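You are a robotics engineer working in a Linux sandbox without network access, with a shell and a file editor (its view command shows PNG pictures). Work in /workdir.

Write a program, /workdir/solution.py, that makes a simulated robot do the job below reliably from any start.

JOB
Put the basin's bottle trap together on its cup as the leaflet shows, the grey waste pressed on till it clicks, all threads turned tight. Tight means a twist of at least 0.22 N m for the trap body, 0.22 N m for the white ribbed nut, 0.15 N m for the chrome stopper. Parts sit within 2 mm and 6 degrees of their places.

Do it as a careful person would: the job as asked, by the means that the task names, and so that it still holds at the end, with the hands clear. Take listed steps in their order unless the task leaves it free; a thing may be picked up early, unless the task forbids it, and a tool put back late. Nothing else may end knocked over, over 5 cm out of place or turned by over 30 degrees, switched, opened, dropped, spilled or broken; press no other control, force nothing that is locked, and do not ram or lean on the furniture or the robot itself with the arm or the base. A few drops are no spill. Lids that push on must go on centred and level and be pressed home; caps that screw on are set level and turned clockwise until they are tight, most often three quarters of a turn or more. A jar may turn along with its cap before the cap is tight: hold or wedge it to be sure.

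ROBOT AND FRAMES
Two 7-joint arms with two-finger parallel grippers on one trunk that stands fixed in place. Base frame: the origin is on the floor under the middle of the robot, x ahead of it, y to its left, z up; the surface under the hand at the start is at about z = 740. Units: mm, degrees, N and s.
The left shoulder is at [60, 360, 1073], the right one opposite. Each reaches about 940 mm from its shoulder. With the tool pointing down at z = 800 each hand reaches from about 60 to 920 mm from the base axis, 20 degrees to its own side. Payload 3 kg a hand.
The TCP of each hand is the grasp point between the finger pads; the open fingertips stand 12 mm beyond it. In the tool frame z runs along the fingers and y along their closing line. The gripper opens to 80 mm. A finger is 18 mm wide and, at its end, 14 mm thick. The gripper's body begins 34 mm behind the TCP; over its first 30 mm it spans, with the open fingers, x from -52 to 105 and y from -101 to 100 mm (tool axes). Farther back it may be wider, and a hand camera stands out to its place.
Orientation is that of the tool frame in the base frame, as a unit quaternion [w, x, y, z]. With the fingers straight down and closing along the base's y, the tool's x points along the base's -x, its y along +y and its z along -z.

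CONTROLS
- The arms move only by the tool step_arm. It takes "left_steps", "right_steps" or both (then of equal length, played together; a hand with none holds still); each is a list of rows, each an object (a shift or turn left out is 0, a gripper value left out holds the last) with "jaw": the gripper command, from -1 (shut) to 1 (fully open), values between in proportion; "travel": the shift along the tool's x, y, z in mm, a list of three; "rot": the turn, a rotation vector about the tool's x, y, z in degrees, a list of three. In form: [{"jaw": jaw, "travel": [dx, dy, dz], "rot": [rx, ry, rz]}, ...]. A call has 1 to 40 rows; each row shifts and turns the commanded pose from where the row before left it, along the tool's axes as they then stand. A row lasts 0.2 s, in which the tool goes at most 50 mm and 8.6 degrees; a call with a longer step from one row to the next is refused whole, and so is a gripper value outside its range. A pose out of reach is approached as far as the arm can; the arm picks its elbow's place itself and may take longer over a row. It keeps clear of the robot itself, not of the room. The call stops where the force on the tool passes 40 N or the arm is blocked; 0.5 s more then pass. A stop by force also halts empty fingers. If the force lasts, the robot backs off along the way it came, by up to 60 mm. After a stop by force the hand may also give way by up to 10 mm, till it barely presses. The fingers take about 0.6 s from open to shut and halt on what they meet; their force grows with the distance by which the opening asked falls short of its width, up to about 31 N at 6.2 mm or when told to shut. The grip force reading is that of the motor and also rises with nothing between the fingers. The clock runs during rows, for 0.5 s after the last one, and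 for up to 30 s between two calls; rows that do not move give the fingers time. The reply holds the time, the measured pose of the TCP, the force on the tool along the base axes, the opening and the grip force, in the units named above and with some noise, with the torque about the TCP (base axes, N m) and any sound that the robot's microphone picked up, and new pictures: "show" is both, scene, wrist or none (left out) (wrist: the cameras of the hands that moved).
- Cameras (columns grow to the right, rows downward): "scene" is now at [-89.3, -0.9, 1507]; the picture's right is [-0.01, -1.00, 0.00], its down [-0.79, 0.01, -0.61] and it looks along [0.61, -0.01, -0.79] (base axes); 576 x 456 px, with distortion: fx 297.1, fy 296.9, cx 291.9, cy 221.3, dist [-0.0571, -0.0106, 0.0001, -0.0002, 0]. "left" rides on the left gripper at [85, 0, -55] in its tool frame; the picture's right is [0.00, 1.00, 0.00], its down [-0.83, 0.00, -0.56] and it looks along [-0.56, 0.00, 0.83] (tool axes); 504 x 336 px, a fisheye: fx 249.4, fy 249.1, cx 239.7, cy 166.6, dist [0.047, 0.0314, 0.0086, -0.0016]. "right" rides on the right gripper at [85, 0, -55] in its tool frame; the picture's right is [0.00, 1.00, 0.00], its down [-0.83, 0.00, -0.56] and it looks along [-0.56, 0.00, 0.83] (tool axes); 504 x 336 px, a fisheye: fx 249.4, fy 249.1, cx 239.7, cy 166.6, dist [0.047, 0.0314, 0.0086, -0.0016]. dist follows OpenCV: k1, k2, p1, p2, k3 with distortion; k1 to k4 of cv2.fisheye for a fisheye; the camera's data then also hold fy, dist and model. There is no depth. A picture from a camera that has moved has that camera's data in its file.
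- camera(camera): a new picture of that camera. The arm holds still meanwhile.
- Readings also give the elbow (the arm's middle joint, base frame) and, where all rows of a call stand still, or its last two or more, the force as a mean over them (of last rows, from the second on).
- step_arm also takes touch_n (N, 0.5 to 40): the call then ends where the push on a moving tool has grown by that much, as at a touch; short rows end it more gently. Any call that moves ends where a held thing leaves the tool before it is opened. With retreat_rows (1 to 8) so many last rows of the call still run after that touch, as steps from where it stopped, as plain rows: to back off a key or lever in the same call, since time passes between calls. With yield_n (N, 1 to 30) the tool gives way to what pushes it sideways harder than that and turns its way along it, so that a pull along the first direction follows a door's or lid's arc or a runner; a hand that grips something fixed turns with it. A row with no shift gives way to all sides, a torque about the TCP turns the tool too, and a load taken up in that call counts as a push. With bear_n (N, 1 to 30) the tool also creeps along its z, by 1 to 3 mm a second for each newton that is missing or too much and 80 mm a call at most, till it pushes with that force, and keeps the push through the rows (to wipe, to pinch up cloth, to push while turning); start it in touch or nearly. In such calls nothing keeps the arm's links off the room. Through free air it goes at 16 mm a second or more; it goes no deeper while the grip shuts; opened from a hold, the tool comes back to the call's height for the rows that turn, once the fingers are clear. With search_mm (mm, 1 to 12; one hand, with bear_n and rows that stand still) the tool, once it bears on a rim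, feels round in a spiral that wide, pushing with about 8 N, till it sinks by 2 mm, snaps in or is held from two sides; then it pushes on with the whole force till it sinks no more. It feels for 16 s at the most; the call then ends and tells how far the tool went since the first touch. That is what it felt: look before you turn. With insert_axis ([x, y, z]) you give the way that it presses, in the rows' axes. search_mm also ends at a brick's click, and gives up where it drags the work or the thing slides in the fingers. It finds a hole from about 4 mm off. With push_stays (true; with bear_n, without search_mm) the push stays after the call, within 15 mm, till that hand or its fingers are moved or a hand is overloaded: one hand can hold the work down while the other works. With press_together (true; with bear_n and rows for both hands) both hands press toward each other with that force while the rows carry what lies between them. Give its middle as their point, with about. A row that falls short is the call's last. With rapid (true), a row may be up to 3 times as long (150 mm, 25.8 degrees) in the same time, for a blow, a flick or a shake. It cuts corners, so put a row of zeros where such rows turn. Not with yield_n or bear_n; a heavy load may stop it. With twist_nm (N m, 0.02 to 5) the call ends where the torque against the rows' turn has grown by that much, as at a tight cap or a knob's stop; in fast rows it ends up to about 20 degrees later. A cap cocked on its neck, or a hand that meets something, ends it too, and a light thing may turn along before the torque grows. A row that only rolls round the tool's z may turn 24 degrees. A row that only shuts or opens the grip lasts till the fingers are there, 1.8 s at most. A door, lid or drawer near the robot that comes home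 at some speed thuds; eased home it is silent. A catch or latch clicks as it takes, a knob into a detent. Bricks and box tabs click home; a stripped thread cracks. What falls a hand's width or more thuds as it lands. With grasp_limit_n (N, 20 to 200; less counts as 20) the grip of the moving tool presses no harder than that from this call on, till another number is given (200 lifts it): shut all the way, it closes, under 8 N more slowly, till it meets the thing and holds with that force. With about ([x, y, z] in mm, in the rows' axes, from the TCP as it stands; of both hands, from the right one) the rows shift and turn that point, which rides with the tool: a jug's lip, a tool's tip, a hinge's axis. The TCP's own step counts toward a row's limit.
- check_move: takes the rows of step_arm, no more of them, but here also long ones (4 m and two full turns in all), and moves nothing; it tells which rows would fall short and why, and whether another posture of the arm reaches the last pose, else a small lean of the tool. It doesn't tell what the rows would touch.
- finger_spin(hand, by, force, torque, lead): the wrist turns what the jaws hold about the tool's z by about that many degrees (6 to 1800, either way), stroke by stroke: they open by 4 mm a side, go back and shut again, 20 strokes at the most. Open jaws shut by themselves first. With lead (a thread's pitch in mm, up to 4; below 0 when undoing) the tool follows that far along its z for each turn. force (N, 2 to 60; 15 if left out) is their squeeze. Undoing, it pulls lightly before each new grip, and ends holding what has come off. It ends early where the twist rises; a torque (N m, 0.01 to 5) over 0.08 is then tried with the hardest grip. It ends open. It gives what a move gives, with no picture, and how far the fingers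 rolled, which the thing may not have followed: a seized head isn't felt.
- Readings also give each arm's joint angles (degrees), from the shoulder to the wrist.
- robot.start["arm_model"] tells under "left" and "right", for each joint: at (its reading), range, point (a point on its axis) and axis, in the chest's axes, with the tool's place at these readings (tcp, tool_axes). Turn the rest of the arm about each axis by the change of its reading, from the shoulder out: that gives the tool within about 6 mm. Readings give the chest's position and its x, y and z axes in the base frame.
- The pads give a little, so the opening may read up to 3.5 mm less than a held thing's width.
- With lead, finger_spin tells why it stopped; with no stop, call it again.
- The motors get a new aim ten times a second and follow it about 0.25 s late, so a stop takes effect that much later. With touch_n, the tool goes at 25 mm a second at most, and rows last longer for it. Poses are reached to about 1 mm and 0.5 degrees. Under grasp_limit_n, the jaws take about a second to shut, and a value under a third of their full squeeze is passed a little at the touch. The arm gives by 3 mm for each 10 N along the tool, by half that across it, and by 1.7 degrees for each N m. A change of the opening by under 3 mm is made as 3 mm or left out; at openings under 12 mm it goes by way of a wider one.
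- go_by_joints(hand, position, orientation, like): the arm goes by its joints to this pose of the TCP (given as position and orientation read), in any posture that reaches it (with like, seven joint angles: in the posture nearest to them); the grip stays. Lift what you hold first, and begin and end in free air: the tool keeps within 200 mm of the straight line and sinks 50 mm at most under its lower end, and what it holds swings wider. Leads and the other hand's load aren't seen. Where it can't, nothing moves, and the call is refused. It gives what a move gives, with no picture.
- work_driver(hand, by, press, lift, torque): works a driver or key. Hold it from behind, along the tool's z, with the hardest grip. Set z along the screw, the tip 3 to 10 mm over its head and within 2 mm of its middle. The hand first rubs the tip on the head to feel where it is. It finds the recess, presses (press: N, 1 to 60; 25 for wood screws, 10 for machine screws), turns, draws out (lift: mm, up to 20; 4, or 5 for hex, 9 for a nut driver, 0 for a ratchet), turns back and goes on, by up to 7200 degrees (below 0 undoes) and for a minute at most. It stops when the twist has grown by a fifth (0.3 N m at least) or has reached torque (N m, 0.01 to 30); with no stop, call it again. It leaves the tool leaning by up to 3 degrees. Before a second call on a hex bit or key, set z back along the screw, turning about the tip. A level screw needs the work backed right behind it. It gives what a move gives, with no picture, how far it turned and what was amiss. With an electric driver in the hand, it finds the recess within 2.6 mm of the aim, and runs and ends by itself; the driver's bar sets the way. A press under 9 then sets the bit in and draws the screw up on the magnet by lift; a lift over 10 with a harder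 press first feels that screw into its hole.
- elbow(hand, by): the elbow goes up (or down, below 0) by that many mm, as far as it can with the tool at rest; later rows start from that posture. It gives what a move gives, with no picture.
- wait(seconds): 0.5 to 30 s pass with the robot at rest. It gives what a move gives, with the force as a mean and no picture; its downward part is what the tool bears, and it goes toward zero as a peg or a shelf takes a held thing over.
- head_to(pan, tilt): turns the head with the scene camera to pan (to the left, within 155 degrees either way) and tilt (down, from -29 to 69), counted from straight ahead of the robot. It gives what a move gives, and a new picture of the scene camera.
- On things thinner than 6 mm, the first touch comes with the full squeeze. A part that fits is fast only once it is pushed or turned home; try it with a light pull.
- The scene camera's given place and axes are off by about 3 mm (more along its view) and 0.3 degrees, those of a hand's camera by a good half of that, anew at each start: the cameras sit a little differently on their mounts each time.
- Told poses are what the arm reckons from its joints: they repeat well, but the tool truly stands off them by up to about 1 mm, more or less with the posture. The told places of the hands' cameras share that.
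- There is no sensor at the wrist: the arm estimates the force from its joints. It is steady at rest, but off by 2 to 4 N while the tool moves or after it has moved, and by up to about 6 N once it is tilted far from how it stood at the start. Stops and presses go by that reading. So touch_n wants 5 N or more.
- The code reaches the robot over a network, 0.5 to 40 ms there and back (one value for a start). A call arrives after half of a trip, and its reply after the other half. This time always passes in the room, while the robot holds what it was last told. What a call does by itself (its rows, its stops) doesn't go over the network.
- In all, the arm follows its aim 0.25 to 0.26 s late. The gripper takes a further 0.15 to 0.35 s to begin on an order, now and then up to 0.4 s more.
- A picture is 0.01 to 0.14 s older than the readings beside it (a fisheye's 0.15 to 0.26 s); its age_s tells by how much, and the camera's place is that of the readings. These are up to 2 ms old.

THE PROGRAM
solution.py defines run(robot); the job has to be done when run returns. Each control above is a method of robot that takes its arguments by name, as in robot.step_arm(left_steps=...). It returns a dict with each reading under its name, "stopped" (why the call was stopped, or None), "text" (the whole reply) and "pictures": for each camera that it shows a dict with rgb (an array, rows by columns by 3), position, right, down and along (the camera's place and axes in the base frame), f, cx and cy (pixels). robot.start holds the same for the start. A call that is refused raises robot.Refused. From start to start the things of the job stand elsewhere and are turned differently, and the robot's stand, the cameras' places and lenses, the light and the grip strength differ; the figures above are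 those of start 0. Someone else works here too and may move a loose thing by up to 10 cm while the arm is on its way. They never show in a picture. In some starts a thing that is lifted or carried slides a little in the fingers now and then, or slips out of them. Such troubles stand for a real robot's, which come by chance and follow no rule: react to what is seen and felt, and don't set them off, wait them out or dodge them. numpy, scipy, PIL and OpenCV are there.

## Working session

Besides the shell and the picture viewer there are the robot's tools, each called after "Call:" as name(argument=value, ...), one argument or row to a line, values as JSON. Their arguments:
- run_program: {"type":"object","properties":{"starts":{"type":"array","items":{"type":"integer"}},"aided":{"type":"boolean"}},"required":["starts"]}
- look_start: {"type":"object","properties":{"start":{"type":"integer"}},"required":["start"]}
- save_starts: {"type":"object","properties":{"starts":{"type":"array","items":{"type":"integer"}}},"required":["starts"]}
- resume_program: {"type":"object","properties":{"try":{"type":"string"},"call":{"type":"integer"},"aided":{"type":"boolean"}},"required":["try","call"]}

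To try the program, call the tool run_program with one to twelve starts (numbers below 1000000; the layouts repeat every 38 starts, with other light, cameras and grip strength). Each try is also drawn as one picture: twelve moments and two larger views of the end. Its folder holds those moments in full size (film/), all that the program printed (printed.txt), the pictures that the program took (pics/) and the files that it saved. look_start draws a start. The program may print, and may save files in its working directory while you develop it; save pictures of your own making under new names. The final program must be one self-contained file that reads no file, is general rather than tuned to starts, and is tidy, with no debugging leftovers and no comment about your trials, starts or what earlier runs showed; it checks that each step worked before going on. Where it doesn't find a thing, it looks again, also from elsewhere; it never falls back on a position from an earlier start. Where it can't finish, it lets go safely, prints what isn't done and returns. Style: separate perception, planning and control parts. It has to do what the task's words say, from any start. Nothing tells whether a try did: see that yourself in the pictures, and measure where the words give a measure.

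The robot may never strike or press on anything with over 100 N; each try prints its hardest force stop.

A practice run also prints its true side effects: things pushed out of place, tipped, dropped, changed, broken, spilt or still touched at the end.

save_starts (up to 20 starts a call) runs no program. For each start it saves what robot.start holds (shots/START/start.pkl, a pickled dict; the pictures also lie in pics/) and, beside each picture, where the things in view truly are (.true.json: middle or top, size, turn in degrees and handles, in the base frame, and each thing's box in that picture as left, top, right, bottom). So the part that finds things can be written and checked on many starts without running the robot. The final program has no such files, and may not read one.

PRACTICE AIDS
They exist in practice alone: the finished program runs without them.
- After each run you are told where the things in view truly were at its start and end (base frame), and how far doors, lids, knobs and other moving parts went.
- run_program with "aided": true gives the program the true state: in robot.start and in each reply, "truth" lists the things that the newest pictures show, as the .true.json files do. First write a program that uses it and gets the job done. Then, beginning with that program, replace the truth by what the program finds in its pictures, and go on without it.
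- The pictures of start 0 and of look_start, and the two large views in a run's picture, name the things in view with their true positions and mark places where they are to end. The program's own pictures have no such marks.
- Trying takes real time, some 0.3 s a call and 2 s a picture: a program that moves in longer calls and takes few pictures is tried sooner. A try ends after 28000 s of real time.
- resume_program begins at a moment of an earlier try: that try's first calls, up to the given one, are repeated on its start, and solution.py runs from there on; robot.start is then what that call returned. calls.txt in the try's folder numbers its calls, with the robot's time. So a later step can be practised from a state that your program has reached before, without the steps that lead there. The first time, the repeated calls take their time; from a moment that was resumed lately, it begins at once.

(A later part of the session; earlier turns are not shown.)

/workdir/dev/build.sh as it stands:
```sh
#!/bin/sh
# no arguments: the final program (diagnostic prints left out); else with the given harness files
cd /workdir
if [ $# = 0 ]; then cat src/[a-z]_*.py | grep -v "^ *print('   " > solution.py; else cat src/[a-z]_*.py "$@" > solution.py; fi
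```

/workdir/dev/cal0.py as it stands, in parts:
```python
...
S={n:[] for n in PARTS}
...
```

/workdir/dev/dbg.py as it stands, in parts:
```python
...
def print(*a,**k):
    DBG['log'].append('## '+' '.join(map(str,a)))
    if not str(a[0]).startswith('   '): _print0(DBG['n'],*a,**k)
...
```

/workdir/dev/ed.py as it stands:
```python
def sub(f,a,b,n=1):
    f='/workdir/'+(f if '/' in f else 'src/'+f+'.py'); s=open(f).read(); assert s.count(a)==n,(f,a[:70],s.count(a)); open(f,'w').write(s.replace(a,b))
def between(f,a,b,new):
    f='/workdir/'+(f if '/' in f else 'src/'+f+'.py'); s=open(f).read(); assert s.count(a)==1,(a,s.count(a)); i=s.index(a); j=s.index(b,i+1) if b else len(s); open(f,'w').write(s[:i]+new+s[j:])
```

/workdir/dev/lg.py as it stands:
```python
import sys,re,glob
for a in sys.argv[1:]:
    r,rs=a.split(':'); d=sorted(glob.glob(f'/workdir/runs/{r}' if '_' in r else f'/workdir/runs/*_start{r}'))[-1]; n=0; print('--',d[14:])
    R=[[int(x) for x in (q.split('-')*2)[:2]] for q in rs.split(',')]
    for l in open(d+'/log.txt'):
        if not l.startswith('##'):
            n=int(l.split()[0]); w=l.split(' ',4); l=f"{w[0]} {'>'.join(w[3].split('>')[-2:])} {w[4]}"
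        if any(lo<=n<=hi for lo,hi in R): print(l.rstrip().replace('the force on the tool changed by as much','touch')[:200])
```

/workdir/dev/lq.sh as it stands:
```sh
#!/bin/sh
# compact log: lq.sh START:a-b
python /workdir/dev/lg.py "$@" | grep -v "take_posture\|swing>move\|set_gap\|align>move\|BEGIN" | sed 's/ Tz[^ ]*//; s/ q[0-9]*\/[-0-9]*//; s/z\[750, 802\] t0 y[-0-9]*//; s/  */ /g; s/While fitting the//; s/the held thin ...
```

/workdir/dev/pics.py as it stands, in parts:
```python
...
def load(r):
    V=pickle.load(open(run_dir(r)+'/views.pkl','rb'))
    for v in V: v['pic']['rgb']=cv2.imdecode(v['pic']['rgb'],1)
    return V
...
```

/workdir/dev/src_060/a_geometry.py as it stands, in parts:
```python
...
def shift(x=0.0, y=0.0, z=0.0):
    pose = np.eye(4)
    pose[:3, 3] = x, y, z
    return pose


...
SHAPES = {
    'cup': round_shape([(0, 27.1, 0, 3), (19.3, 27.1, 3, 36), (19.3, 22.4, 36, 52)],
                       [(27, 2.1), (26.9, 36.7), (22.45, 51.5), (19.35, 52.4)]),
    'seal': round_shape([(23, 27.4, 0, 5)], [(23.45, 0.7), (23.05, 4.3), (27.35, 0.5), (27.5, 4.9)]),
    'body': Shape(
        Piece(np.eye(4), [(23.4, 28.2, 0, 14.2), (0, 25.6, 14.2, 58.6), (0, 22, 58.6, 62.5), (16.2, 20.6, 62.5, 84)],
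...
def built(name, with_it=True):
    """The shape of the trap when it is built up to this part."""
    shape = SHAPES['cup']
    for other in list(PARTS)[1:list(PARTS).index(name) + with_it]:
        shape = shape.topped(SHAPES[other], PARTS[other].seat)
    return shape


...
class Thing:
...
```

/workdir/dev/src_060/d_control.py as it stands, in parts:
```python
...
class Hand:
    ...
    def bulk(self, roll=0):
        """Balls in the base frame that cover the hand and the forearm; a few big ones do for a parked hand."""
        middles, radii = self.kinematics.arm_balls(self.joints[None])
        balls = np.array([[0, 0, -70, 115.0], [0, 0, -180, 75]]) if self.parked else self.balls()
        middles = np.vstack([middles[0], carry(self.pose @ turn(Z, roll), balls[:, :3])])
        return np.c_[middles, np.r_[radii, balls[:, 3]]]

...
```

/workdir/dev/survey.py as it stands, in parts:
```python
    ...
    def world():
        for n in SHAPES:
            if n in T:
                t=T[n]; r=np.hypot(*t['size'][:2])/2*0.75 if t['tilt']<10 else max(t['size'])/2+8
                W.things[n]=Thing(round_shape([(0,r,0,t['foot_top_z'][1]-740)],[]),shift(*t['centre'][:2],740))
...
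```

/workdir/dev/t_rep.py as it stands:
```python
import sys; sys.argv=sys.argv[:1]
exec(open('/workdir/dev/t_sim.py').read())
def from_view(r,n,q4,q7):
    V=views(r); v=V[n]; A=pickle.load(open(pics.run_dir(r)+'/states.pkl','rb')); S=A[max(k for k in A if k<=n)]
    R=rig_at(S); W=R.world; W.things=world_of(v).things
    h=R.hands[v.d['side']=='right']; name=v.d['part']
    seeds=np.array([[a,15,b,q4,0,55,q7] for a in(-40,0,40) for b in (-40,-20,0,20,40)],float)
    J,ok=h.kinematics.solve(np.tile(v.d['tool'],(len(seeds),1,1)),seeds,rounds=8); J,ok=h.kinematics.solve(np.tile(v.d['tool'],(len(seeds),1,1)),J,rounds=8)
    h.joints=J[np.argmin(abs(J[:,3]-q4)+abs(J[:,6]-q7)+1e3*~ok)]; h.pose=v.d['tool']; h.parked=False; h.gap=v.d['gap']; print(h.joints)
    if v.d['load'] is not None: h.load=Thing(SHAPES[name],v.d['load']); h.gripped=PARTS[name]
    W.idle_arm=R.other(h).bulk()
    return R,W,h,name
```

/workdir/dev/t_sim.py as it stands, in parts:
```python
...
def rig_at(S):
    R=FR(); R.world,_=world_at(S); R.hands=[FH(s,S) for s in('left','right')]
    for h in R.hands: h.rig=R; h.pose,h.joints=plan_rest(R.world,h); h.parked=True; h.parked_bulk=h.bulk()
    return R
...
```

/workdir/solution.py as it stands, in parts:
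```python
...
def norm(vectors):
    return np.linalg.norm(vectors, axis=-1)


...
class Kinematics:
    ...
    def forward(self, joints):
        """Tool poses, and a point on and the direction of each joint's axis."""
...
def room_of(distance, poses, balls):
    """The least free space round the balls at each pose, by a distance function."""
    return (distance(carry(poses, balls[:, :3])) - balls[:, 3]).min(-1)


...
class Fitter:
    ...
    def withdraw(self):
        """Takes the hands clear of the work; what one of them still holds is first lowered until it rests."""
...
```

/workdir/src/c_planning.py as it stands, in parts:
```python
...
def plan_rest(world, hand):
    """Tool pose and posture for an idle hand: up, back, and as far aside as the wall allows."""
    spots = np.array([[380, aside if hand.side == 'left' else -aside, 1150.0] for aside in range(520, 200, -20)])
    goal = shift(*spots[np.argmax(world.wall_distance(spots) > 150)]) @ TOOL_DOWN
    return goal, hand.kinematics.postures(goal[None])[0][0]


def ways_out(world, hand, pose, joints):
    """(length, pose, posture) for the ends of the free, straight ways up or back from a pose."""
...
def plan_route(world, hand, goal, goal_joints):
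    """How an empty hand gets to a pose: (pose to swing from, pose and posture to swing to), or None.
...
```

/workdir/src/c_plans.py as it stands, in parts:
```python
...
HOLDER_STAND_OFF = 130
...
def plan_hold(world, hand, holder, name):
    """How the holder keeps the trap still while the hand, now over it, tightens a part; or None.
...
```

Call:
run_program(
  starts=[100,101,102,103,104,105,106,107,108,109,110,111],
)

```text
start 100: the program ran to its end; ended at 1655 s after 871 calls; force stops 0; side effects: none; picture: runs/060_start100/film.png
truly, at the start (base frame, mm): trap cup middle [610.0, -205.0, 776.0], turned 16.0 degrees; red seal middle [632.0, -46.0, 760.0], turned -101.0 degrees; chrome pipe middle [513.0, -189.0, 786.0], turned -130.0 degrees; blue washer middle [828.0, -187.0, 751.0], turned 175.0 degrees; black gasket middle [690.0, -475.0, 761.0], turned -101.0 degrees; chrome strainer middle [550.0, -109.0, 756.0], turned 84.0 degrees; trap body middle [783.0, 114.0, 771.0], turned -76.0 degrees; white ribbed nut middle [568.0, 33.0, 759.0], turned -39.0 degrees; grey waste middle [805.0, -362.0, 765.0], turned 165.0 degrees; chrome stopper middle [732.0, -147.0, 762.0], turned 106.0 degrees; trap parts board middle [672.0, -206.0, 749.0], turned -101.0 degrees
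truly, at the end (base frame, mm): trap cup middle [684.0, 56.0, 776.0], turned -70.0 degrees; red seal middle [684.0, 55.0, 788.0], turned 146.0 degrees; chrome pipe middle [684.0, 56.0, 877.0], turned 39.0 degrees; black gasket middle [683.0, 56.0, 937.0], turned 45.0 degrees; chrome strainer middle [684.0, 56.0, 938.0], turned 151.0 degrees; trap body middle [676.0, 69.0, 833.0], turned 121.0 degrees; white ribbed nut middle [684.0, 56.0, 877.0], turned -94.0 degrees; grey waste middle [684.0, 56.0, 930.0], turned -54.0 degrees; chrome stopper middle [684.0, 56.0, 956.0], turned 18.0 degrees
136 While fitting the trap body: the right hand was stopped: stopped in row 9 (right hand): the held thing left the tool; the commanded pose is now the measured one.
590 While fitting the black gasket: the right hand was stopped: stopped in row 5 (right hand): the held thing left the tool; the commanded pose is now the measured one.
672 While fitting the chrome strainer: the left hand was stopped: stopped in row 7 (left hand): the held thing left the tool; the commanded pose is now the measured one.
869 The trap is put together.
calls 871 pictures 156 cpu 155

start 101: the program ran to its end; ended at 1367 s after 720 calls; force stops 0; side effects: none; picture: runs/060_start101/film.png
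truly, at the start (base frame, mm): trap cup middle [526.0, -16.0, 776.0], turned -59.0 degrees; red seal middle [461.0, 151.0, 760.0], turned -95.0 degrees; chrome pipe middle [559.0, -108.0, 796.0], turned 139.0 degrees; blue washer middle [370.0, -36.0, 753.0], turned 171.0 degrees; black gasket middle [565.0, -269.0, 761.0], turned -95.0 degrees; chrome strainer middle [570.0, 135.0, 756.0], turned 42.0 degrees; trap body middle [580.0, 289.0, 775.0], turned -71.0 degrees; white ribbed nut middle [415.0, 329.0, 758.0], turned 54.0 degrees; grey waste middle [629.0, -118.0, 775.0], turned 167.0 degrees; chrome stopper middle [672.0, -20.0, 752.0], turned -106.0 degrees; trap parts board middle [518.0, -4.0, 749.0], turned -95.0 degrees; trap leaflet middle [875.0, 69.0, 873.0], turned -105.0 degrees
truly, at the end (base frame, mm): trap cup middle [473.0, -4.0, 776.0], turned -144.0 degrees; red seal middle [472.0, -4.0, 788.0], turned -157.0 degrees; chrome pipe middle [473.0, -4.0, 877.0], turned -53.0 degrees; black gasket middle [472.0, -4.0, 937.0], turned -40.0 degrees; chrome strainer middle [473.0, -4.0, 938.0], turned 152.0 degrees; trap body middle [483.0, -15.0, 833.0], turned -45.0 degrees; white ribbed nut middle [473.0, -4.0, 877.0], turned -38.0 degrees; grey waste middle [473.0, -4.0, 930.0], turned -72.0 degrees; chrome stopper middle [473.0, -4.0, 956.0], turned 143.0 degrees
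718 The trap is put together.
calls 720 pictures 136 cpu 154

start 102: the program ran to its end; ended at 1626 s after 876 calls; force stops 0; side effects: none; picture: runs/060_start102/film.png
truly, at the start (base frame, mm): trap cup middle [460.0, 0.0, 776.0], turned 30.0 degrees; red seal middle [484.0, 212.0, 760.0], turned -87.0 degrees; chrome pipe middle [590.0, 222.0, 796.0], turned -102.0 degrees; blue washer middle [712.0, -42.0, 753.0], turned -35.0 degrees; black gasket middle [645.0, -190.0, 761.0], turned -87.0 degrees; chrome strainer middle [410.0, 293.0, 756.0], turned 161.0 degrees; trap body middle [728.0, 180.0, 767.0], turned 69.0 degrees; white ribbed nut middle [412.0, 383.0, 758.0], turned -116.0 degrees; grey waste middle [486.0, -339.0, 761.0], turned -37.0 degrees; chrome stopper middle [701.0, 303.0, 752.0], turned 65.0 degrees; trap parts board middle [561.0, 66.0, 749.0], turned -87.0 degrees
truly, at the end (base frame, mm): trap cup middle [556.0, 63.0, 776.0], turned 32.0 degrees; red seal middle [556.0, 62.0, 788.0], turned -120.0 degrees; chrome pipe middle [556.0, 63.0, 877.0], turned -168.0 degrees; black gasket middle [556.0, 62.0, 937.0], turned 169.0 degrees; chrome strainer middle [556.0, 63.0, 938.0], turned 19.0 degrees; trap body middle [565.0, 75.0, 833.0], turned 53.0 degrees; white ribbed nut middle [556.0, 63.0, 877.0], turned -118.0 degrees; grey waste middle [556.0, 63.0, 930.0], turned 54.0 degrees; chrome stopper middle [556.0, 63.0, 956.0], turned -31.0 degrees
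318 While fitting the blue washer: the blue washer no longer lies as it did.
874 The trap is put together.
calls 876 pictures 158 cpu 169

start 103: the program ran to its end; ended at 1655 s after 898 calls; force stops 0; side effects: none; picture: runs/060_start103/film.png
truly, at the start (base frame, mm): trap cup middle [677.0, 186.0, 776.0], turned -86.0 degrees; red seal middle [595.0, 231.0, 760.0], turned -78.0 degrees; chrome pipe middle [736.0, 209.0, 796.0], turned 22.0 degrees; blue washer middle [726.0, -66.0, 754.0], turned 148.0 degrees; black gasket middle [818.0, -140.0, 761.0], turned -78.0 degrees; chrome strainer middle [563.0, 119.0, 756.0], turned -98.0 degrees; trap body middle [754.0, 392.0, 774.0], turned -76.0 degrees; white ribbed nut middle [816.0, 249.0, 758.0], turned 53.0 degrees; grey waste middle [558.0, -42.0, 769.0], turned 38.0 degrees; chrome stopper middle [618.0, -174.0, 762.0], turned 82.0 degrees; trap parts board middle [695.0, 99.0, 749.0], turned -78.0 degrees
truly, at the end (base frame, mm): trap cup middle [683.0, 51.0, 776.0], turned -164.0 degrees; red seal middle [683.0, 50.0, 788.0], turned 149.0 degrees; chrome pipe middle [683.0, 51.0, 877.0], turned 157.0 degrees; black gasket middle [683.0, 51.0, 937.0], turned 77.0 degrees; chrome strainer middle [683.0, 50.0, 938.0], turned -19.0 degrees; trap body middle [698.0, 46.0, 833.0], turned -20.0 degrees; white ribbed nut middle [683.0, 51.0, 877.0], turned -31.0 degrees; grey waste middle [683.0, 51.0, 930.0], turned -74.0 degrees; chrome stopper middle [683.0, 51.0, 956.0], turned -28.0 degrees
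151 While fitting the trap body: the left hand was stopped: stopped in row 3 (left hand): the held thing left the tool; the commanded pose is now the measured one.
185 While fitting the trap body: the left hand was stopped: stopped in row 4 (left hand): the held thing left the tool; the commanded pose is now the measured one.
440 While fitting the white ribbed nut: the left hand was stopped: stopped in row 5 (left hand): the held thing left the tool; the commanded pose is now the measured one.
577 While fitting the grey waste: the left hand was stopped: stopped in row 5 (left hand): the held thing left the tool; the commanded pose is now the measured one.
896 The trap is put together.
calls 898 pictures 158 cpu 165

start 104: the program ran to its end; ended at 1351 s after 719 calls; force stops 0; side effects: none; picture: runs/060_start104/film.png
truly, at the start (base frame, mm): trap cup middle [691.0, 126.0, 776.0], turned 42.0 degrees; red seal middle [605.0, 204.0, 760.0], turned -82.0 degrees; chrome pipe middle [535.0, 37.0, 786.0], turned 100.0 degrees; blue washer middle [604.0, -174.0, 754.0], turned 158.0 degrees; black gasket middle [802.0, -182.0, 761.0], turned -82.0 degrees; chrome strainer middle [640.0, 397.0, 753.0], turned 20.0 degrees; trap body middle [824.0, 298.0, 767.0], turned -88.0 degrees; white ribbed nut middle [556.0, 340.0, 761.0], turned -116.0 degrees; grey waste middle [701.0, -48.0, 775.0], turned -101.0 degrees; chrome stopper middle [847.0, 138.0, 752.0], turned 17.0 degrees; trap parts board middle [696.0, 66.0, 749.0], turned -82.0 degrees
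truly, at the end (base frame, mm): trap cup middle [651.0, 77.0, 776.0], turned -35.0 degrees; red seal middle [651.0, 77.0, 788.0], turned 153.0 degrees; chrome pipe middle [652.0, 78.0, 877.0], turned -132.0 degrees; black gasket middle [651.0, 78.0, 937.0], turned 61.0 degrees; chrome strainer middle [652.0, 77.0, 938.0], turned -57.0 degrees; trap body middle [666.0, 75.0, 833.0], turned -10.0 degrees; white ribbed nut middle [651.0, 77.0, 877.0], turned -166.0 degrees; grey waste middle [651.0, 77.0, 930.0], turned 148.0 degrees; chrome stopper middle [651.0, 77.0, 956.0], turned 152.0 degrees
717 The trap is put together.
calls 719 pictures 134 cpu 111

start 105: the program ran to its end; ended at 1353 s after 732 calls; force stops 0; side effects: none; picture: runs/060_start105/film.png
truly, at the start (base frame, mm): trap cup middle [554.0, -83.0, 776.0], turned 10.0 degrees; red seal middle [505.0, 129.0, 760.0], turned -87.0 degrees; chrome pipe middle [621.0, -79.0, 796.0], turned 14.0 degrees; blue washer middle [428.0, -2.0, 750.0], turned -158.0 degrees; black gasket middle [664.0, -274.0, 761.0], turned -87.0 degrees; chrome strainer middle [637.0, 53.0, 756.0], turned -174.0 degrees; trap body middle [656.0, 260.0, 775.0], turned 180.0 degrees; white ribbed nut middle [439.0, 263.0, 761.0], turned -42.0 degrees; grey waste middle [528.0, -247.0, 775.0], turned -51.0 degrees; chrome stopper middle [712.0, 184.0, 762.0], turned -31.0 degrees; trap parts board middle [582.0, -18.0, 749.0], turned -87.0 degrees; trap leaflet middle [902.0, 46.0, 873.0], turned -77.0 degrees
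truly, at the end (base frame, mm): trap cup middle [507.0, -100.0, 776.0], turned 117.0 degrees; red seal middle [508.0, -99.0, 788.0], turned 33.0 degrees; chrome pipe middle [507.0, -100.0, 877.0], turned -53.0 degrees; black gasket middle [507.0, -100.0, 937.0], turned 157.0 degrees; chrome strainer middle [507.0, -100.0, 938.0], turned -13.0 degrees; trap body middle [496.0, -89.0, 833.0], turned 136.0 degrees; white ribbed nut middle [507.0, -100.0, 877.0], turned 11.0 degrees; grey waste middle [507.0, -100.0, 930.0], turned 99.0 degrees; chrome stopper middle [507.0, -100.0, 956.0], turned -175.0 degrees
211 While fitting the trap body: the right hand fell 335 mm short.
729 The trap is put together.
calls 732 pictures 137 cpu 123

start 106: the program ran to its end; ended at 1457 s after 774 calls; force stops 0; side effects: none; picture: runs/060_start106/film.png
truly, at the start (base frame, mm): trap cup middle [600.0, -63.0, 776.0], turned 49.0 degrees; red seal middle [570.0, 160.0, 760.0], turned -84.0 degrees; chrome pipe middle [790.0, -166.0, 796.0], turned -26.0 degrees; blue washer middle [566.0, -167.0, 754.0], turned 45.0 degrees; black gasket middle [754.0, -232.0, 761.0], turned -84.0 degrees; chrome strainer middle [702.0, 111.0, 756.0], turned -170.0 degrees; trap body middle [684.0, 255.0, 775.0], turned 64.0 degrees; white ribbed nut middle [516.0, 300.0, 761.0], turned -172.0 degrees; grey waste middle [618.0, -285.0, 775.0], turned 98.0 degrees; chrome stopper middle [531.0, 73.0, 762.0], turned -69.0 degrees; trap parts board middle [656.0, 19.0, 749.0], turned -84.0 degrees; trap leaflet middle [985.0, 132.0, 873.0], turned -64.0 degrees
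truly, at the end (base frame, mm): trap cup middle [665.0, -58.0, 776.0], turned -46.0 degrees; red seal middle [665.0, -58.0, 788.0], turned 114.0 degrees; chrome pipe middle [665.0, -57.0, 877.0], turned -168.0 degrees; black gasket middle [666.0, -58.0, 937.0], turned 49.0 degrees; chrome strainer middle [665.0, -57.0, 938.0], turned -147.0 degrees; trap body middle [676.0, -68.0, 833.0], turned -42.0 degrees; white ribbed nut middle [665.0, -58.0, 877.0], turned -176.0 degrees; grey waste middle [665.0, -58.0, 930.0], turned -129.0 degrees; chrome stopper middle [665.0, -58.0, 956.0], turned 162.0 degrees
365 While fitting the white ribbed nut: the white ribbed nut no longer lies as it did.
772 The trap is put together.
calls 774 pictures 144 cpu 165

start 107: the program ran to its end; ended at 1463 s after 792 calls; force stops 0; side effects: none; picture: runs/060_start107/film.png
truly, at the start (base frame, mm): trap cup middle [618.0, 28.0, 776.0], turned 138.0 degrees; red seal middle [553.0, 143.0, 760.0], turned -87.0 degrees; chrome pipe middle [771.0, -111.0, 796.0], turned 73.0 degrees; blue washer middle [474.0, 15.0, 750.0], turned -123.0 degrees; black gasket middle [715.0, -259.0, 761.0], turned -87.0 degrees; chrome strainer middle [622.0, -153.0, 756.0], turned 101.0 degrees; trap body middle [647.0, 325.0, 774.0], turned -43.0 degrees; white ribbed nut middle [752.0, 97.0, 761.0], turned 0.0 degrees; grey waste middle [584.0, -305.0, 775.0], turned -167.0 degrees; chrome stopper middle [638.0, 124.0, 762.0], turned -160.0 degrees; trap parts board middle [631.0, -3.0, 749.0], turned -87.0 degrees; trap leaflet middle [962.0, -31.0, 873.0], turned -92.0 degrees
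truly, at the end (base frame, mm): trap cup middle [652.0, -19.0, 776.0], turned -132.0 degrees; chrome pipe middle [652.0, -19.0, 877.0], turned 56.0 degrees; black gasket middle [652.0, -19.0, 937.0], turned 146.0 degrees; chrome strainer middle [652.0, -20.0, 938.0], turned -102.0 degrees; trap body middle [639.0, -12.0, 833.0], turned 153.0 degrees; white ribbed nut middle [652.0, -19.0, 877.0], turned 25.0 degrees; grey waste middle [652.0, -19.0, 930.0], turned 62.0 degrees; chrome stopper middle [652.0, -19.0, 956.0], turned -168.0 degrees
334 While fitting the blue washer: the blue washer caught on the rim.
790 The trap is put together.
calls 792 pictures 139 cpu 136

start 108: the program ran to its end; ended at 1804 s after 949 calls; force stops 0; side effects: none; picture: runs/060_start108/film.png
truly, at the start (base frame, mm): trap cup middle [495.0, -69.0, 776.0], turned 108.0 degrees; red seal middle [473.0, 142.0, 760.0], turned -85.0 degrees; chrome pipe middle [510.0, -407.0, 755.0], turned 104.0 degrees; blue washer middle [722.0, -248.0, 754.0], turned 14.0 degrees; black gasket middle [649.0, -254.0, 761.0], turned -85.0 degrees; chrome strainer middle [654.0, 40.0, 756.0], turned 14.0 degrees; trap body middle [566.0, 212.0, 775.0], turned 18.0 degrees; white ribbed nut middle [422.0, 334.0, 757.0], turned -144.0 degrees; grey waste middle [416.0, -248.0, 770.0], turned 27.0 degrees; chrome stopper middle [493.0, -186.0, 762.0], turned -154.0 degrees; trap parts board middle [556.0, -1.0, 749.0], turned -85.0 degrees; trap leaflet middle [918.0, 123.0, 873.0], turned -75.0 degrees
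truly, at the end (base frame, mm): trap cup middle [630.0, -100.0, 776.0], turned -101.0 degrees; red seal middle [630.0, -100.0, 788.0], turned 146.0 degrees; chrome pipe middle [630.0, -100.0, 877.0], turned -121.0 degrees; black gasket middle [630.0, -100.0, 937.0], turned 50.0 degrees; chrome strainer middle [630.0, -100.0, 938.0], turned 119.0 degrees; trap body middle [617.0, -108.0, 833.0], turned -150.0 degrees; white ribbed nut middle [630.0, -100.0, 877.0], turned -21.0 degrees; grey waste middle [630.0, -100.0, 930.0], turned -154.0 degrees; chrome stopper middle [630.0, -100.0, 956.0], turned 85.0 degrees
truly, parts that move: entrance handle turns from 0 (shut) to 35 (open) degrees: -0 at the start, -0 to -0 on the way, -0 at the end
637 While fitting the chrome strainer: the left hand was stopped: stopped in row 6 (left hand): the held thing left the tool; the commanded pose is now the measured one.
713 While fitting the chrome stopper: the right hand was stopped: stopped in row 3 (right hand): the held thing left the tool; the commanded pose is now the measured one.
946 The trap is put together.
calls 949 pictures 171 cpu 199

start 109: the program ran to its end; ended at 1887 s after 979 calls; force stops 0; side effects: none; picture: runs/060_start109/film.png
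truly, at the start (base frame, mm): trap cup middle [572.0, -36.0, 776.0], turned -54.0 degrees; red seal middle [505.0, 57.0, 760.0], turned -88.0 degrees; chrome pipe middle [671.0, -252.0, 796.0], turned 138.0 degrees; blue washer middle [541.0, -199.0, 754.0], turned -129.0 degrees; black gasket middle [662.0, -347.0, 761.0], turned -88.0 degrees; chrome strainer middle [710.0, 67.0, 756.0], turned -50.0 degrees; trap body middle [655.0, 169.0, 775.0], turned 68.0 degrees; white ribbed nut middle [516.0, 200.0, 761.0], turned -102.0 degrees; grey waste middle [530.0, -304.0, 775.0], turned -72.0 degrees; chrome stopper middle [425.0, -222.0, 755.0], turned 13.0 degrees; trap parts board middle [581.0, -90.0, 749.0], turned -88.0 degrees; trap leaflet middle [920.0, -141.0, 873.0], turned -100.0 degrees
truly, at the end (base frame, mm): trap cup middle [621.0, -99.0, 776.0], turned -139.0 degrees; red seal middle [622.0, -100.0, 788.0], turned -166.0 degrees; chrome pipe middle [622.0, -99.0, 877.0], turned 3.0 degrees; black gasket middle [621.0, -99.0, 937.0], turned 39.0 degrees; chrome strainer middle [622.0, -99.0, 938.0], turned 78.0 degrees; trap body middle [633.0, -109.0, 833.0], turned -38.0 degrees; white ribbed nut middle [621.0, -99.0, 877.0], turned 130.0 degrees; grey waste middle [621.0, -99.0, 930.0], turned 50.0 degrees; chrome stopper middle [621.0, -99.0, 956.0], turned -70.0 degrees
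truly, parts that move: entrance handle turns from 0 (shut) to 35 (open) degrees: -0 at the start, -0 to -0 on the way, -0 at the end
371 While fitting the white ribbed nut: the right hand was stopped: stopped in row 5 (right hand): the held thing left the tool; the commanded pose is now the measured one.
510 While fitting the grey waste: the right hand was stopped: stopped in row 1 (right hand): the held thing left the tool; the commanded pose is now the measured one.
579 While fitting the black gasket: the right hand was stopped: stopped in row 1 (right hand): the held thing left the tool; the commanded pose is now the measured one.
736 While fitting the chrome stopper: the chrome stopper is nowhere to be seen.
803 While fitting the chrome stopper: the left hand was stopped: stopped in row 12 (left hand): the held thing left the tool; the commanded pose is now the measured one.
976 The trap is put together.
calls 979 pictures 196 cpu 233

start 110: the program ran to its end; ended at 1366 s after 753 calls; force stops 0; side effects: none; picture: runs/060_start110/film.png
truly, at the start (base frame, mm): trap cup middle [435.0, 70.0, 776.0], turned 5.0 degrees; red seal middle [473.0, 160.0, 760.0], turned -90.0 degrees; chrome pipe middle [596.0, -153.0, 796.0], turned -166.0 degrees; blue washer middle [698.0, -282.0, 750.0], turned -68.0 degrees; black gasket middle [614.0, -249.0, 761.0], turned -90.0 degrees; chrome strainer middle [597.0, 216.0, 756.0], turned 168.0 degrees; trap body middle [473.0, 371.0, 768.0], turned -79.0 degrees; white ribbed nut middle [705.0, 134.0, 756.0], turned -169.0 degrees; grey waste middle [419.0, -1.0, 775.0], turned 88.0 degrees; chrome stopper middle [570.0, -98.0, 762.0], turned -95.0 degrees; trap leaflet middle [911.0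, 138.0, 873.0], turned -97.0 degrees; trap parts board middle [543.0, 11.0, 749.0], turned -90.0 degrees
truly, at the end (base frame, mm): trap cup middle [533.0, 54.0, 776.0], turned -79.0 degrees; red seal middle [533.0, 54.0, 788.0], turned -136.0 degrees; chrome pipe middle [533.0, 54.0, 877.0], turned 2.0 degrees; black gasket middle [533.0, 54.0, 937.0], turned 79.0 degrees; chrome strainer middle [533.0, 54.0, 938.0], turned -52.0 degrees; trap body middle [524.0, 66.0, 833.0], turned 128.0 degrees; white ribbed nut middle [533.0, 54.0, 877.0], turned 72.0 degrees; grey waste middle [533.0, 54.0, 930.0], turned 112.0 degrees; chrome stopper middle [533.0, 54.0, 956.0], turned 95.0 degrees
750 The trap is put together.
calls 753 pictures 131 cpu 118

start 111: the program ran to its end; ended at 1521 s after 819 calls; force stops 0; side effects: none; picture: runs/060_start111/film.png
truly, at the start (base frame, mm): trap cup middle [604.0, -28.0, 776.0], turned -98.0 degrees; red seal middle [613.0, 44.0, 760.0], turned -101.0 degrees; chrome pipe middle [814.0, -333.0, 756.0], turned 85.0 degrees; blue washer middle [775.0, -274.0, 751.0], turned -139.0 degrees; black gasket middle [673.0, -385.0, 761.0], turned -101.0 degrees; chrome strainer middle [594.0, 163.0, 756.0], turned -113.0 degrees; trap body middle [738.0, -174.0, 775.0], turned -4.0 degrees; white ribbed nut middle [629.0, 243.0, 757.0], turned 51.0 degrees; grey waste middle [481.0, -317.0, 775.0], turned 8.0 degrees; chrome stopper middle [552.0, -255.0, 762.0], turned -42.0 degrees; trap parts board middle [653.0, -117.0, 749.0], turned -101.0 degrees
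truly, at the end (base frame, mm): trap cup middle [642.0, -70.0, 776.0], turned 169.0 degrees; red seal middle [641.0, -70.0, 788.0], turned -174.0 degrees; chrome pipe middle [642.0, -69.0, 877.0], turned 155.0 degrees; black gasket middle [642.0, -69.0, 937.0], turned 8.0 degrees; chrome strainer middle [641.0, -70.0, 938.0], turned -44.0 degrees; trap body middle [637.0, -55.0, 833.0], turned 108.0 degrees; white ribbed nut middle [642.0, -70.0, 877.0], turned -158.0 degrees; grey waste middle [642.0, -70.0, 930.0], turned -93.0 degrees; chrome stopper middle [642.0, -70.0, 956.0], turned 117.0 degrees
817 The trap is put together.
calls 819 pictures 143 cpu 169
```

```bash
cd /workdir && cat > dev/verify.py <<'P'
import sys,re,glob
for f in sorted(glob.glob(f'/workdir/runs/{sys.argv[1]}*/log.txt')):
    part=None; tw={}; ins={}; heard=set(); n={}
    for l in open(f):
        if not l.startswith('##'):
            part=l.split()[2]
            if 'HEARD' in l: heard.add(part+':'+re.sub(r"[\[\]']",'',l.split('HEARD')[1].split('|')[0]).strip()[:22])
        elif ' twist ' in l: tw[part]=l.split('[')[1].split(']')[0].split(); n[part]=n.get(part,0)+1
        elif ' inspect ' in l: w=l.replace('[',' ').replace(']',' ').split(); ins[w[2]]=(w[6],w[7])
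    print(f.split('/')[-2][9:],*[f"{k} {'/'.join(v)}({n[k]})" for k,v in tw.items()],'| seal',*ins.get('seal',''),'washer',*ins.get('washer',''),'|',*[h for h in heard if 'thud' not in h])
P
python dev/verify.py 060; sh dev/lq.sh 060_start105:203-216 | cut -c1-140; sed -n '/^204 /,/^211 /p' runs/060_start105/log.txt | cut -c1-170
```

```text
100 body 0.52/0.81(2) nut 0.72/0.67(8) stopper 0.52/0.4(7) | seal 0.5 0.0 washer -0.1 0.0 | waste:snap
101 body 0.7/0.64(2) nut 0.68/0.8(8) stopper 0.5/0.42(3) | seal -0.1 0.1 washer -0.2 0.0 | waste:snap
102 body 0.44/0.54(2) nut 0.48/0.57(9) stopper 0.28/0.39(7) | seal 0.8 0.0 washer 0.1 0.0 | waste:snap
103 body 0.55/0.55(3) nut 0.53/0.49(4) stopper 0.44/0.43(5) | seal 0.6 0.0 washer -0.1 0.0 | waste:snap
104 body 0.73/0.8(2) nut 0.64/0.54(4) stopper 0.36/0.44(5) | seal 0. 0.0 washer -0.1 0.0 | waste:snap
105 body 0.92/0.82(3) nut 0.72/0.69(7) stopper 0.37/0.39(5) | seal 0.3 0.0 washer 0.5 0.0 | waste:snap
106 body 0.78/0.75(3) nut 1.01/0.89(7) stopper 0.46/0.29(3) | seal 0.1 0.0 washer 0.7 0.0 | waste:snap
107 body 0.85/0.83(3) nut 0.48/0.57(4) stopper 0.46/0.26(3) | seal 0.4 0.5 washer 0.3 0.0 | waste:snap
108 body 0.44/0.5(38) nut 0.57/0.38(5) stopper 0.39/0.39(5) | seal 1.4 0.0 washer 0.1 0.0 | waste:snap
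109 body 0.62/0.63(3) nut 0.65/0.5(7) stopper 0.52/0.47(5) | seal -0.3 0.0 washer 0.1 0.0 | waste:snap
110 body 0.8/0.61(3) nut 0.47/0.51(4) stopper 0.46/0.42(4) | seal 0.3 0.0 washer -0.3 0.0 | waste:snap
111 body 0.95/0.92(5) nut 0.68/0.59(3) stopper 0.33/0.33(12) | seal -0.3 0.0 washer 0.1 0.0 | waste:snap
-- 060_start105
204 come_over>align l [498.8 -104.2 891.1] F[-1.6 1.3 -0.8] g56.9/0
## aligned 1 [0.41 0.08] [0.4 0.7]
205 come_round>feel l [498.4 -104.0 867.5] F[-1.6 0.7 -1.5] g56.9/0
## hold 20 45 2.0 [-2. -2. 70.] [ 0.66 0.74 -0.12]
206 tighten l [498.3 -104.2 867.9] F[-3.0 2.4 -0.2] g56.9/0
##  trap body: the right hand fell 335 mm short.
212 press>feel l [498.4 -103.9 867.8] F[-2.0 -0.5 -0.8] g40.7/29 STOP touch
214 free_hand>feel l [498.3 -103.3 923.2] F[-1.8 1.1 -1.9] g56.5/0
204 392s body tighten>come_round>come_over>align l [498.8 -104.2 891.1] F[-1.6 1.3 -0.8] Tz0.11 g56.9/0 q107/-40
##    aligned 1 [0.41 0.08] [0.4 0.7]
205 394s body tighten>come_round>feel l [498.4 -104.0 867.5] F[-1.6 0.7 -1.5] Tz0.06 g56.9/0 q107/-40
##    hold 20 45 2.0 [-2. -2. 70.] [ 0.66  0.74 -0.12]
206 395s body tighten l [498.3 -104.2 867.9] F[-3.0 2.4 -0.2] Tz0.02 g56.9/0 q107/-58
207 397s body tighten>grip>set_gap l [498.4 -103.9 867.8] F[-2.2 0.5 -0.3] Tz0.03 g40.7/29 q107/-58
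208 399s body tighten>travel>swing>take_posture r [348.2 -238.9 1245.4] F[-0.8 1.4 -1.9] Tz-0.17 g79.9/0 q158/40
209 402s body tighten>travel>swing>take_posture r [275.7 -194.4 1347.0] F[0.0 0.7 -0.6] Tz-0.08 g79.9/0 q148/-15
210 407s body tighten>travel>swing>move r [324.5 -197.5 1160.0] F[0.1 1.0 -1.3] Tz-0.07 g79.9/0 q174/-2
211 408s body tighten>travel>swing>move r [324.7 -197.6 1160.0] F[-0.1 1.1 -1.4] Tz-0.08 g79.9/0 q174/-2
```

View /workdir/runs/060_start107/film.png

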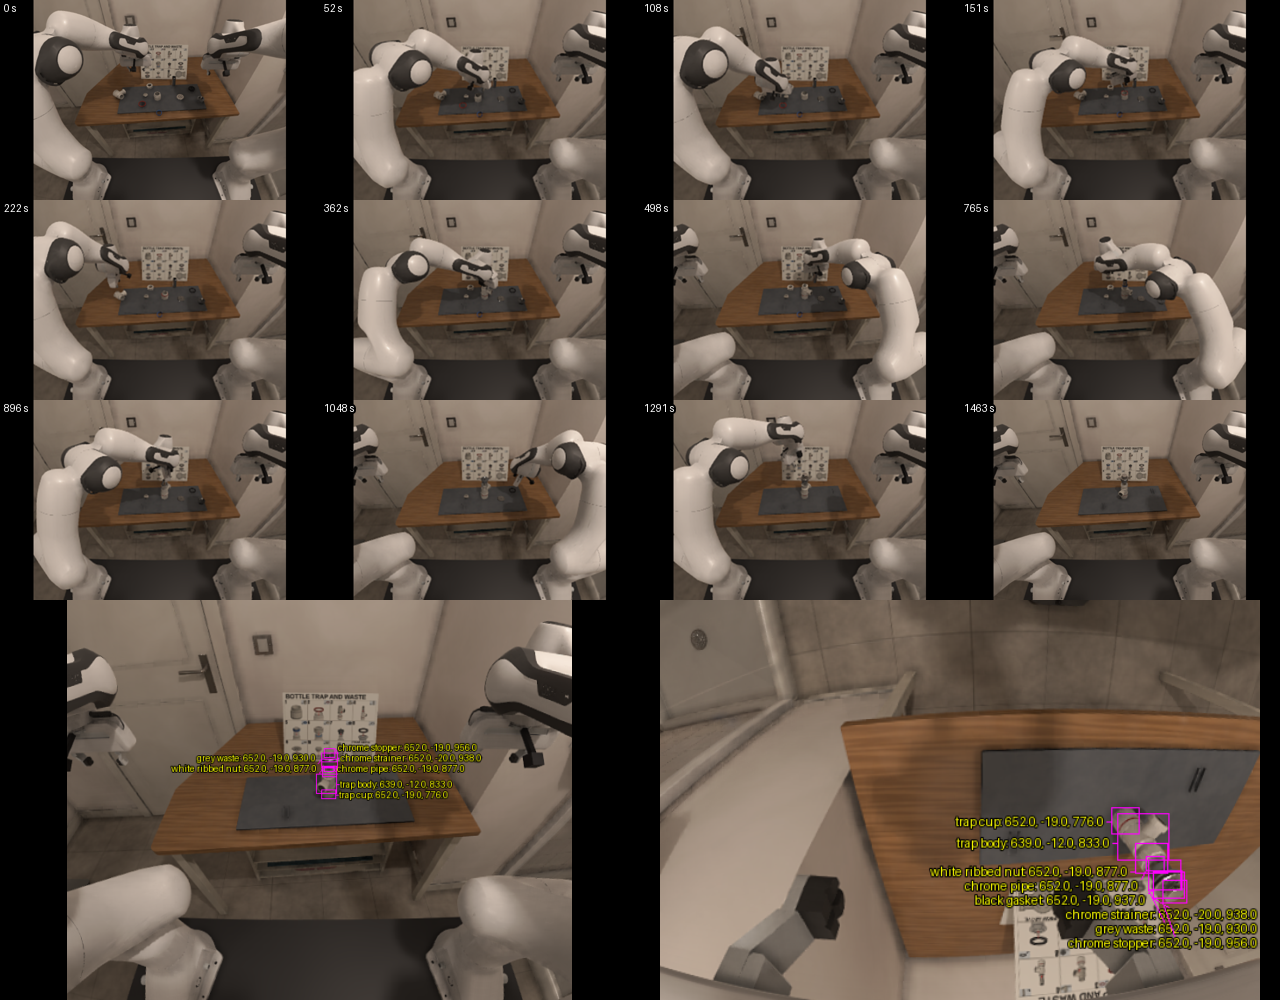

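```bash
cd /workdir && sed -n '/BEGIN stopper/,$p' runs/060_start109/log.txt | grep "^##\|study>.*look " | sed 's/ Tz.*//; s/fetch>pick>locate>//' | head -24 | cut -c1-130; grep -h "study_part" runs/060*/log.txt | awk '$3<0.36' | cut -c1-60; grep -h " twist " runs/060_start108/log.txt | head -38 | sed 's/.*\[//; s/\]//; s/  */ /g' | tr '\n' ';'
```

```text
## BEGIN stopper cpu 164
## find_trap 0.51 at[ 617.6 -104.4] d[-0.   0.1] yaw -129
##    inspect stopper 0.23 [ 0.3 -0.8 15.1] 3.3
734 1423s stopper study>close_views>look_round>look_at>look r [392.3 -530.2 903.0] F[0.8 -0.6 0.5]
736 1425s stopper study>close_views>look_round>look_at>look r [391.8 -505.5 888.7] F[1.7 -1.3 1.9]
## study_part 0.19 at[ 389.6 -561.2  755. ] tilt 56
## While fitting the chrome stopper: the chrome stopper is nowhere to be seen.
## BEGIN stopper cpu 186
## find_trap 0.50 at[ 617.3 -104.4] d[-0.3 -0. ] yaw -132
##    inspect stopper 0.21 [-1.8  0.8  3.1] 1.6
787 1536s stopper study>close_views>look_round>look_at>look l [408.1 -201.0 845.3] F[-0.1 -1.4 -1.6]
789 1539s stopper study>close_views>look_round>look_at>look l [437.1 -215.7 846.5] F[-0.7 -2.0 0.4]
## study_part 0.44 at[ 425.5 -222.3  754.9] tilt 56
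791 1545s stopper study>look_at>look l [425.8 -223.4 851.9] F[0.2 -1.6 -0.6]
## study_part 0.51 at[ 425.4 -222.3  754.9] tilt 56
## find_load d[ 2.2 -0.   0. ] at[ 9.2 -0.  21.2] lean 22.5 fit 0.44
## While fitting the chrome stopper: the left hand was stopped: stopped in row 12 (left hand): the held thing left the tool; the c
## BEGIN stopper cpu 212
809 1584s stopper study>close_views>look_round>look_at>look l [557.3 42.2 856.6] F[-0.1 -1.7 -1.6]
811 1587s stopper study>close_views>look_round>look_at>look l [538.4 59.6 856.4] F[-0.4 -2.0 0.6]
## study_part 0.28 at[560.  -11.2 762. ] tilt 0
813 1593s stopper study>look_at>look l [561.0 -12.4 858.8] F[-0.4 -1.0 -1.8]
## study_part 0.41 at[561.  -25.3 763.1] tilt 171
## find_load d[ 0.3 -0.   0. ] at[ 0.1 -0.   5.1] lean 180.0 fit 0.42
## study_part 0.05 at[ 647.6 -312.2  776.6] tilt 93
## study_part 0.10 at[716.7 -77.2 769.9] tilt 100
## study_part 0.12 at[599.8 249.9 792. ] tilt 0
## study_part 0.07 at[744.3 -42.7 771.7] tilt 138
## study_part 0.11 at[563.  257.4 775.6] tilt 90
## study_part 0.12 at[ 635.3 -264.6  765. ] tilt 56
## study_part 0.23 at[ 635.7 -132.2  765. ] tilt 56
## study_part 0.23 at[ 626.7 -131.   765. ] tilt 56
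## study_part 0.19 at[ 389.6 -561.2  755. ] tilt 56
## study_part 0.28 at[560.  -11.2 762. ] tilt 0
-0.04 0.01;-0.01 0.03;-0.05 0.03;-0.14 -0.01;-0.06 0.01;-0.06 0.02;-0.01 0. ;-0.08 -0.03;-0.04 0. ;-0.04 0.02;-0.05 0. ;-0.01 0.04; 0.04 -0.01;-0.04 -0.06;-0.05 -0.01;-0.04 0. ;-0.06 0.01;-0.15 -0.01;0.1 0. ; 0.04 -0.01;-0.02 -0.02;-0.01 -0.02; 0.1 -0.01; 0.1 -0.02;-0.04 -0.01;-0.02 0. ;0.04 0.02;-0.02 -0.02; 0.01 -0.01;0.07 0.08;-0.07 -0.03;-0.15 -0.08;-0.02 -0.01;-0.05 -0.01;0.05 0. ;0.38 0.35;0.58 0.63;0.44 0.5 ;
```

```bash
cd /workdir && export OMP_NUM_THREADS=1 OPENBLAS_NUM_THREADS=1 && cat > /tmp/t3.py <<'P'
exec(open('dev/t_rep.py').read())
T=pickle.load(open('runs/060_start105/troubles.pkl','rb')); S=[t for t in T if 'short' in t['text']][0]
A=pickle.load(open('runs/060_start105/states.pkl','rb')); R=rig_at(A[max(k for k in A if k<=205)]); W=R.world
W.things={n:Thing(SHAPES[n],p) for n,p in S['things'].items()}; W.things['cup'].shape=built('body')
l,r=R.hands; l.pose,l.joints,l.gap,l.parked=S['hands'][0]['pose'],S['hands'][0]['joints'],57,False
r.pose,r.joints=plan_rest(W,r); r.gap=80
roll,lift,plan=plan_hold(W,l,r,'body'); goal=plan.tool@shift(z=-HOLDER_STAND_OFF)
print(lift,plan.cost,goal[:3,3],plan.tool[:3,2],plan.joints)
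W.idle_arm=l.bulk(roll)
for L,p,j in ways_out(W,r,goal,plan.joints): print(round(L),p[:3,3]-goal[:3,3],j)
q=plan_route(W,r,goal,plan.joints); print(q and (q[0][:3,3],q[1][:3,3]))
P
python /tmp/t3.py
```

```text
Traceback (most recent call last):
  File "/tmp/t3.py", line 7, in <module>
    roll,lift,plan=plan_hold(W,l,r,'body'); goal=plan.tool@shift(z=-HOLDER_STAND_OFF)
                   ~~~~~~~~~^^^^^^^^^^^^^^
  File "<string>", line 1575, in plan_hold
AttributeError: 'FH' object has no attribute 'reserve'
```

```bash
cd /workdir && export OMP_NUM_THREADS=1 OPENBLAS_NUM_THREADS=1 && sed -i 's/^roll,lift,plan=/l.reserve=l.kinematics.reserve(l.joints); roll,lift,plan=/' /tmp/t3.py && python /tmp/t3.py
```

```text
45 1.950370191760234 [ 410.06 -202.38  836.21] [ 0.66  0.74 -0.12] [-13.06  21.47  12.57 165.51 131.84  83.86  -7.95]
0 [0. 0. 0.] [-13.06  21.47  12.57 165.51 131.84  83.86  -7.95]
40 [ 7.8   0.34 43.68] [ -3.1    9.31   6.13 169.   134.96  81.71  -0.11]
80 [ 33.94   3.14 105.09] [  6.92  -3.34  -1.57 169.   136.06  75.63   6.92]
130 [ 45.51   3.56 181.81] [ 15.88 -19.37  -8.7  169.   134.89  63.78  14.33]
190 [ 35.9    0.79 251.35] [ 21.66 -35.64 -11.36 169.   132.02  48.95  23.22]
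260 [ 14.56   0.61 296.41] [ 24.35 -47.79  -8.72 169.   126.84  36.18  35.94]
190 [-134.4     8.49  510.67] [ -1.29 -94.    11.25 169.    96.76  54.68  86.56]
70 [-20.2  -59.56  14.74] [-23.48  17.8    7.56 169.   116.94  85.28  -9.82]
(array([ 380., -400., 1150.]), array([ 275.65, -193.9 , 1346.88]))
```

```bash
cd /workdir && export OMP_NUM_THREADS=1 OPENBLAS_NUM_THREADS=1 && PYTHONPATH=dev python - <<'P'
from ed import sub, between
between('c_planning',"    least = min(room_of(world.distance, pose, balls) - 6, 6)","def room_wanted","""    ends, least = kinematics.forward(postures)[0], min(room_of(world.distance, pose, balls) - 6, 6)
    return [(0, pose, joints)] + [
        (norm(offset), end, posture) for offset, end, posture in zip(offsets, ends, postures)
        if norm((end - pose)[:3, 3] - offset) < 80
        and room_of(world.distance, kinematics.forward(np.linspace(joints, posture, 8))[0], balls).min() > least]


""")
sub('e_job',"""        print(f'Stopped, because {trouble}. Not fitted: {missing}.')
    fitter.withdraw()
""","""        print(f'Stopped, because {trouble}. Not fitted: {missing}.')
    finally:
        fitter.withdraw()
""")
P
python /tmp/t3.py | sed -n '1p;$p'; sh dev/build.sh; python -m py_compile solution.py; rm -rf dev/src_061; cp -r src dev/src_061; cp solution.py dev/final_061.py; grep -n -i "open(\|pickle\|truth\|debug\|start [0-9]\|run [0-9]\|TODO" solution.py; grep -n "#" solution.py | grep -v "# ====" | sed 's/^\([0-9]*\):.*# /\1 /' | cut -c1-110
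```

```text
45 1.950370191760234 [ 410.06 -202.38  836.21] [ 0.66  0.74 -0.12] [-13.06  21.47  12.57 165.51 131.84  83.86  -7.95]
(array([ 380., -400., 1190.]), array([ 445.95, -201.6 , 1087.56]))
18 Geometry and shapes
193 edges are rounded off
232 The tilts at which each part can rest on a level surface.
242 where it first meets the trap
243 where it stops when it is put on
244 where it sits in the end
245 height of the TCP in a straight grip
246 height about which a slanted grip is turned
247 finger gap when it is held
248 how far off its axis a ring is gripped by its wall
249 it squashes between the fingers
250 finger gap and height of the face for pressing it down
251 of its thread
252 the twist that it must have
253 other round places by which it can be moved
264 In the leaflet's order.
303 how far its edges may be from where they are seen
306 half its width; its origin is the middle of its front edge
307 how far back and how high its upper edge is
320 front of the palm
321 back of the palm
322 cable box
323 camera and its stay
324 last two links
359 how far to the right of the board's middle
361 balls round the arm that is not at work
362 by name; 'cup' is the trap as far as it is built
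363 tool poses at which a grip on the present part went wrong
419 Perception
669 the least scores at which a loose part is believed, and the trap or a part on it
670 the score under which a loose part is studied further
672 how far a rough pose may be off
673 of a low part that stands half on the board
674 of a long part that lies with one end on something
675 Brightness, warmth and greenness beside the board's (as logarithms): the lowest and highest usual values.
680 much of their chrome shows the colour of what they stand on
981 thin things look paler
1001 neither afloat nor sunk in
1024 Planning
1027 how far ahead of the trunk's axis a travelling hand stays
1033 the pose that the tool is to take
1034 the posture in which the arm arrives there, or at a stand-off before it
1043 keeps the elbow short of full stretch
1263 of the tool, when it picks a part up or sets it down
1264 how far back along the tool a hand waits before it grips
1266 where the trap stands, along the tool's x, to be seen past the fingers
1317 a ring that is let go leaning falls flat
1369 its outlet is best kept out of the camera's view
1492 a lying part's top should face the robot
1517 with the fingers across the giver's
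1532 the last joint's reserve in the course of a stroke
1535 Heights over the cup's foot at which the trap can be held against the twist on each thread.
1561 in steps of heading: the outlet turns with the body
1598 Control
1601 the longest row on the way down, so that a stop by force comes in time
1602 the longest row with a part in the fingers
1685 the Part on which the fingers were last shut
1686 the carried Thing, with its pose in the tool frame
1689 how often it has failed with the present part
1891 The job
1895 beyond the TCP
1896 how high over the trap a part is held before it is put on
1904 places where a missing part seemed to be from afar, but was not
2013 along the tool's axes, learnt from where a ring has caught on the rim
2019 Picking up and setting down
2037 until it has worked
2115 Putting parts on
2214 the pads turn it level or upright
2217 this may stop where the ring comes free and goes limp
2241 Threads
2331 the pads slide on it: it turns no more
2338 The whole
```

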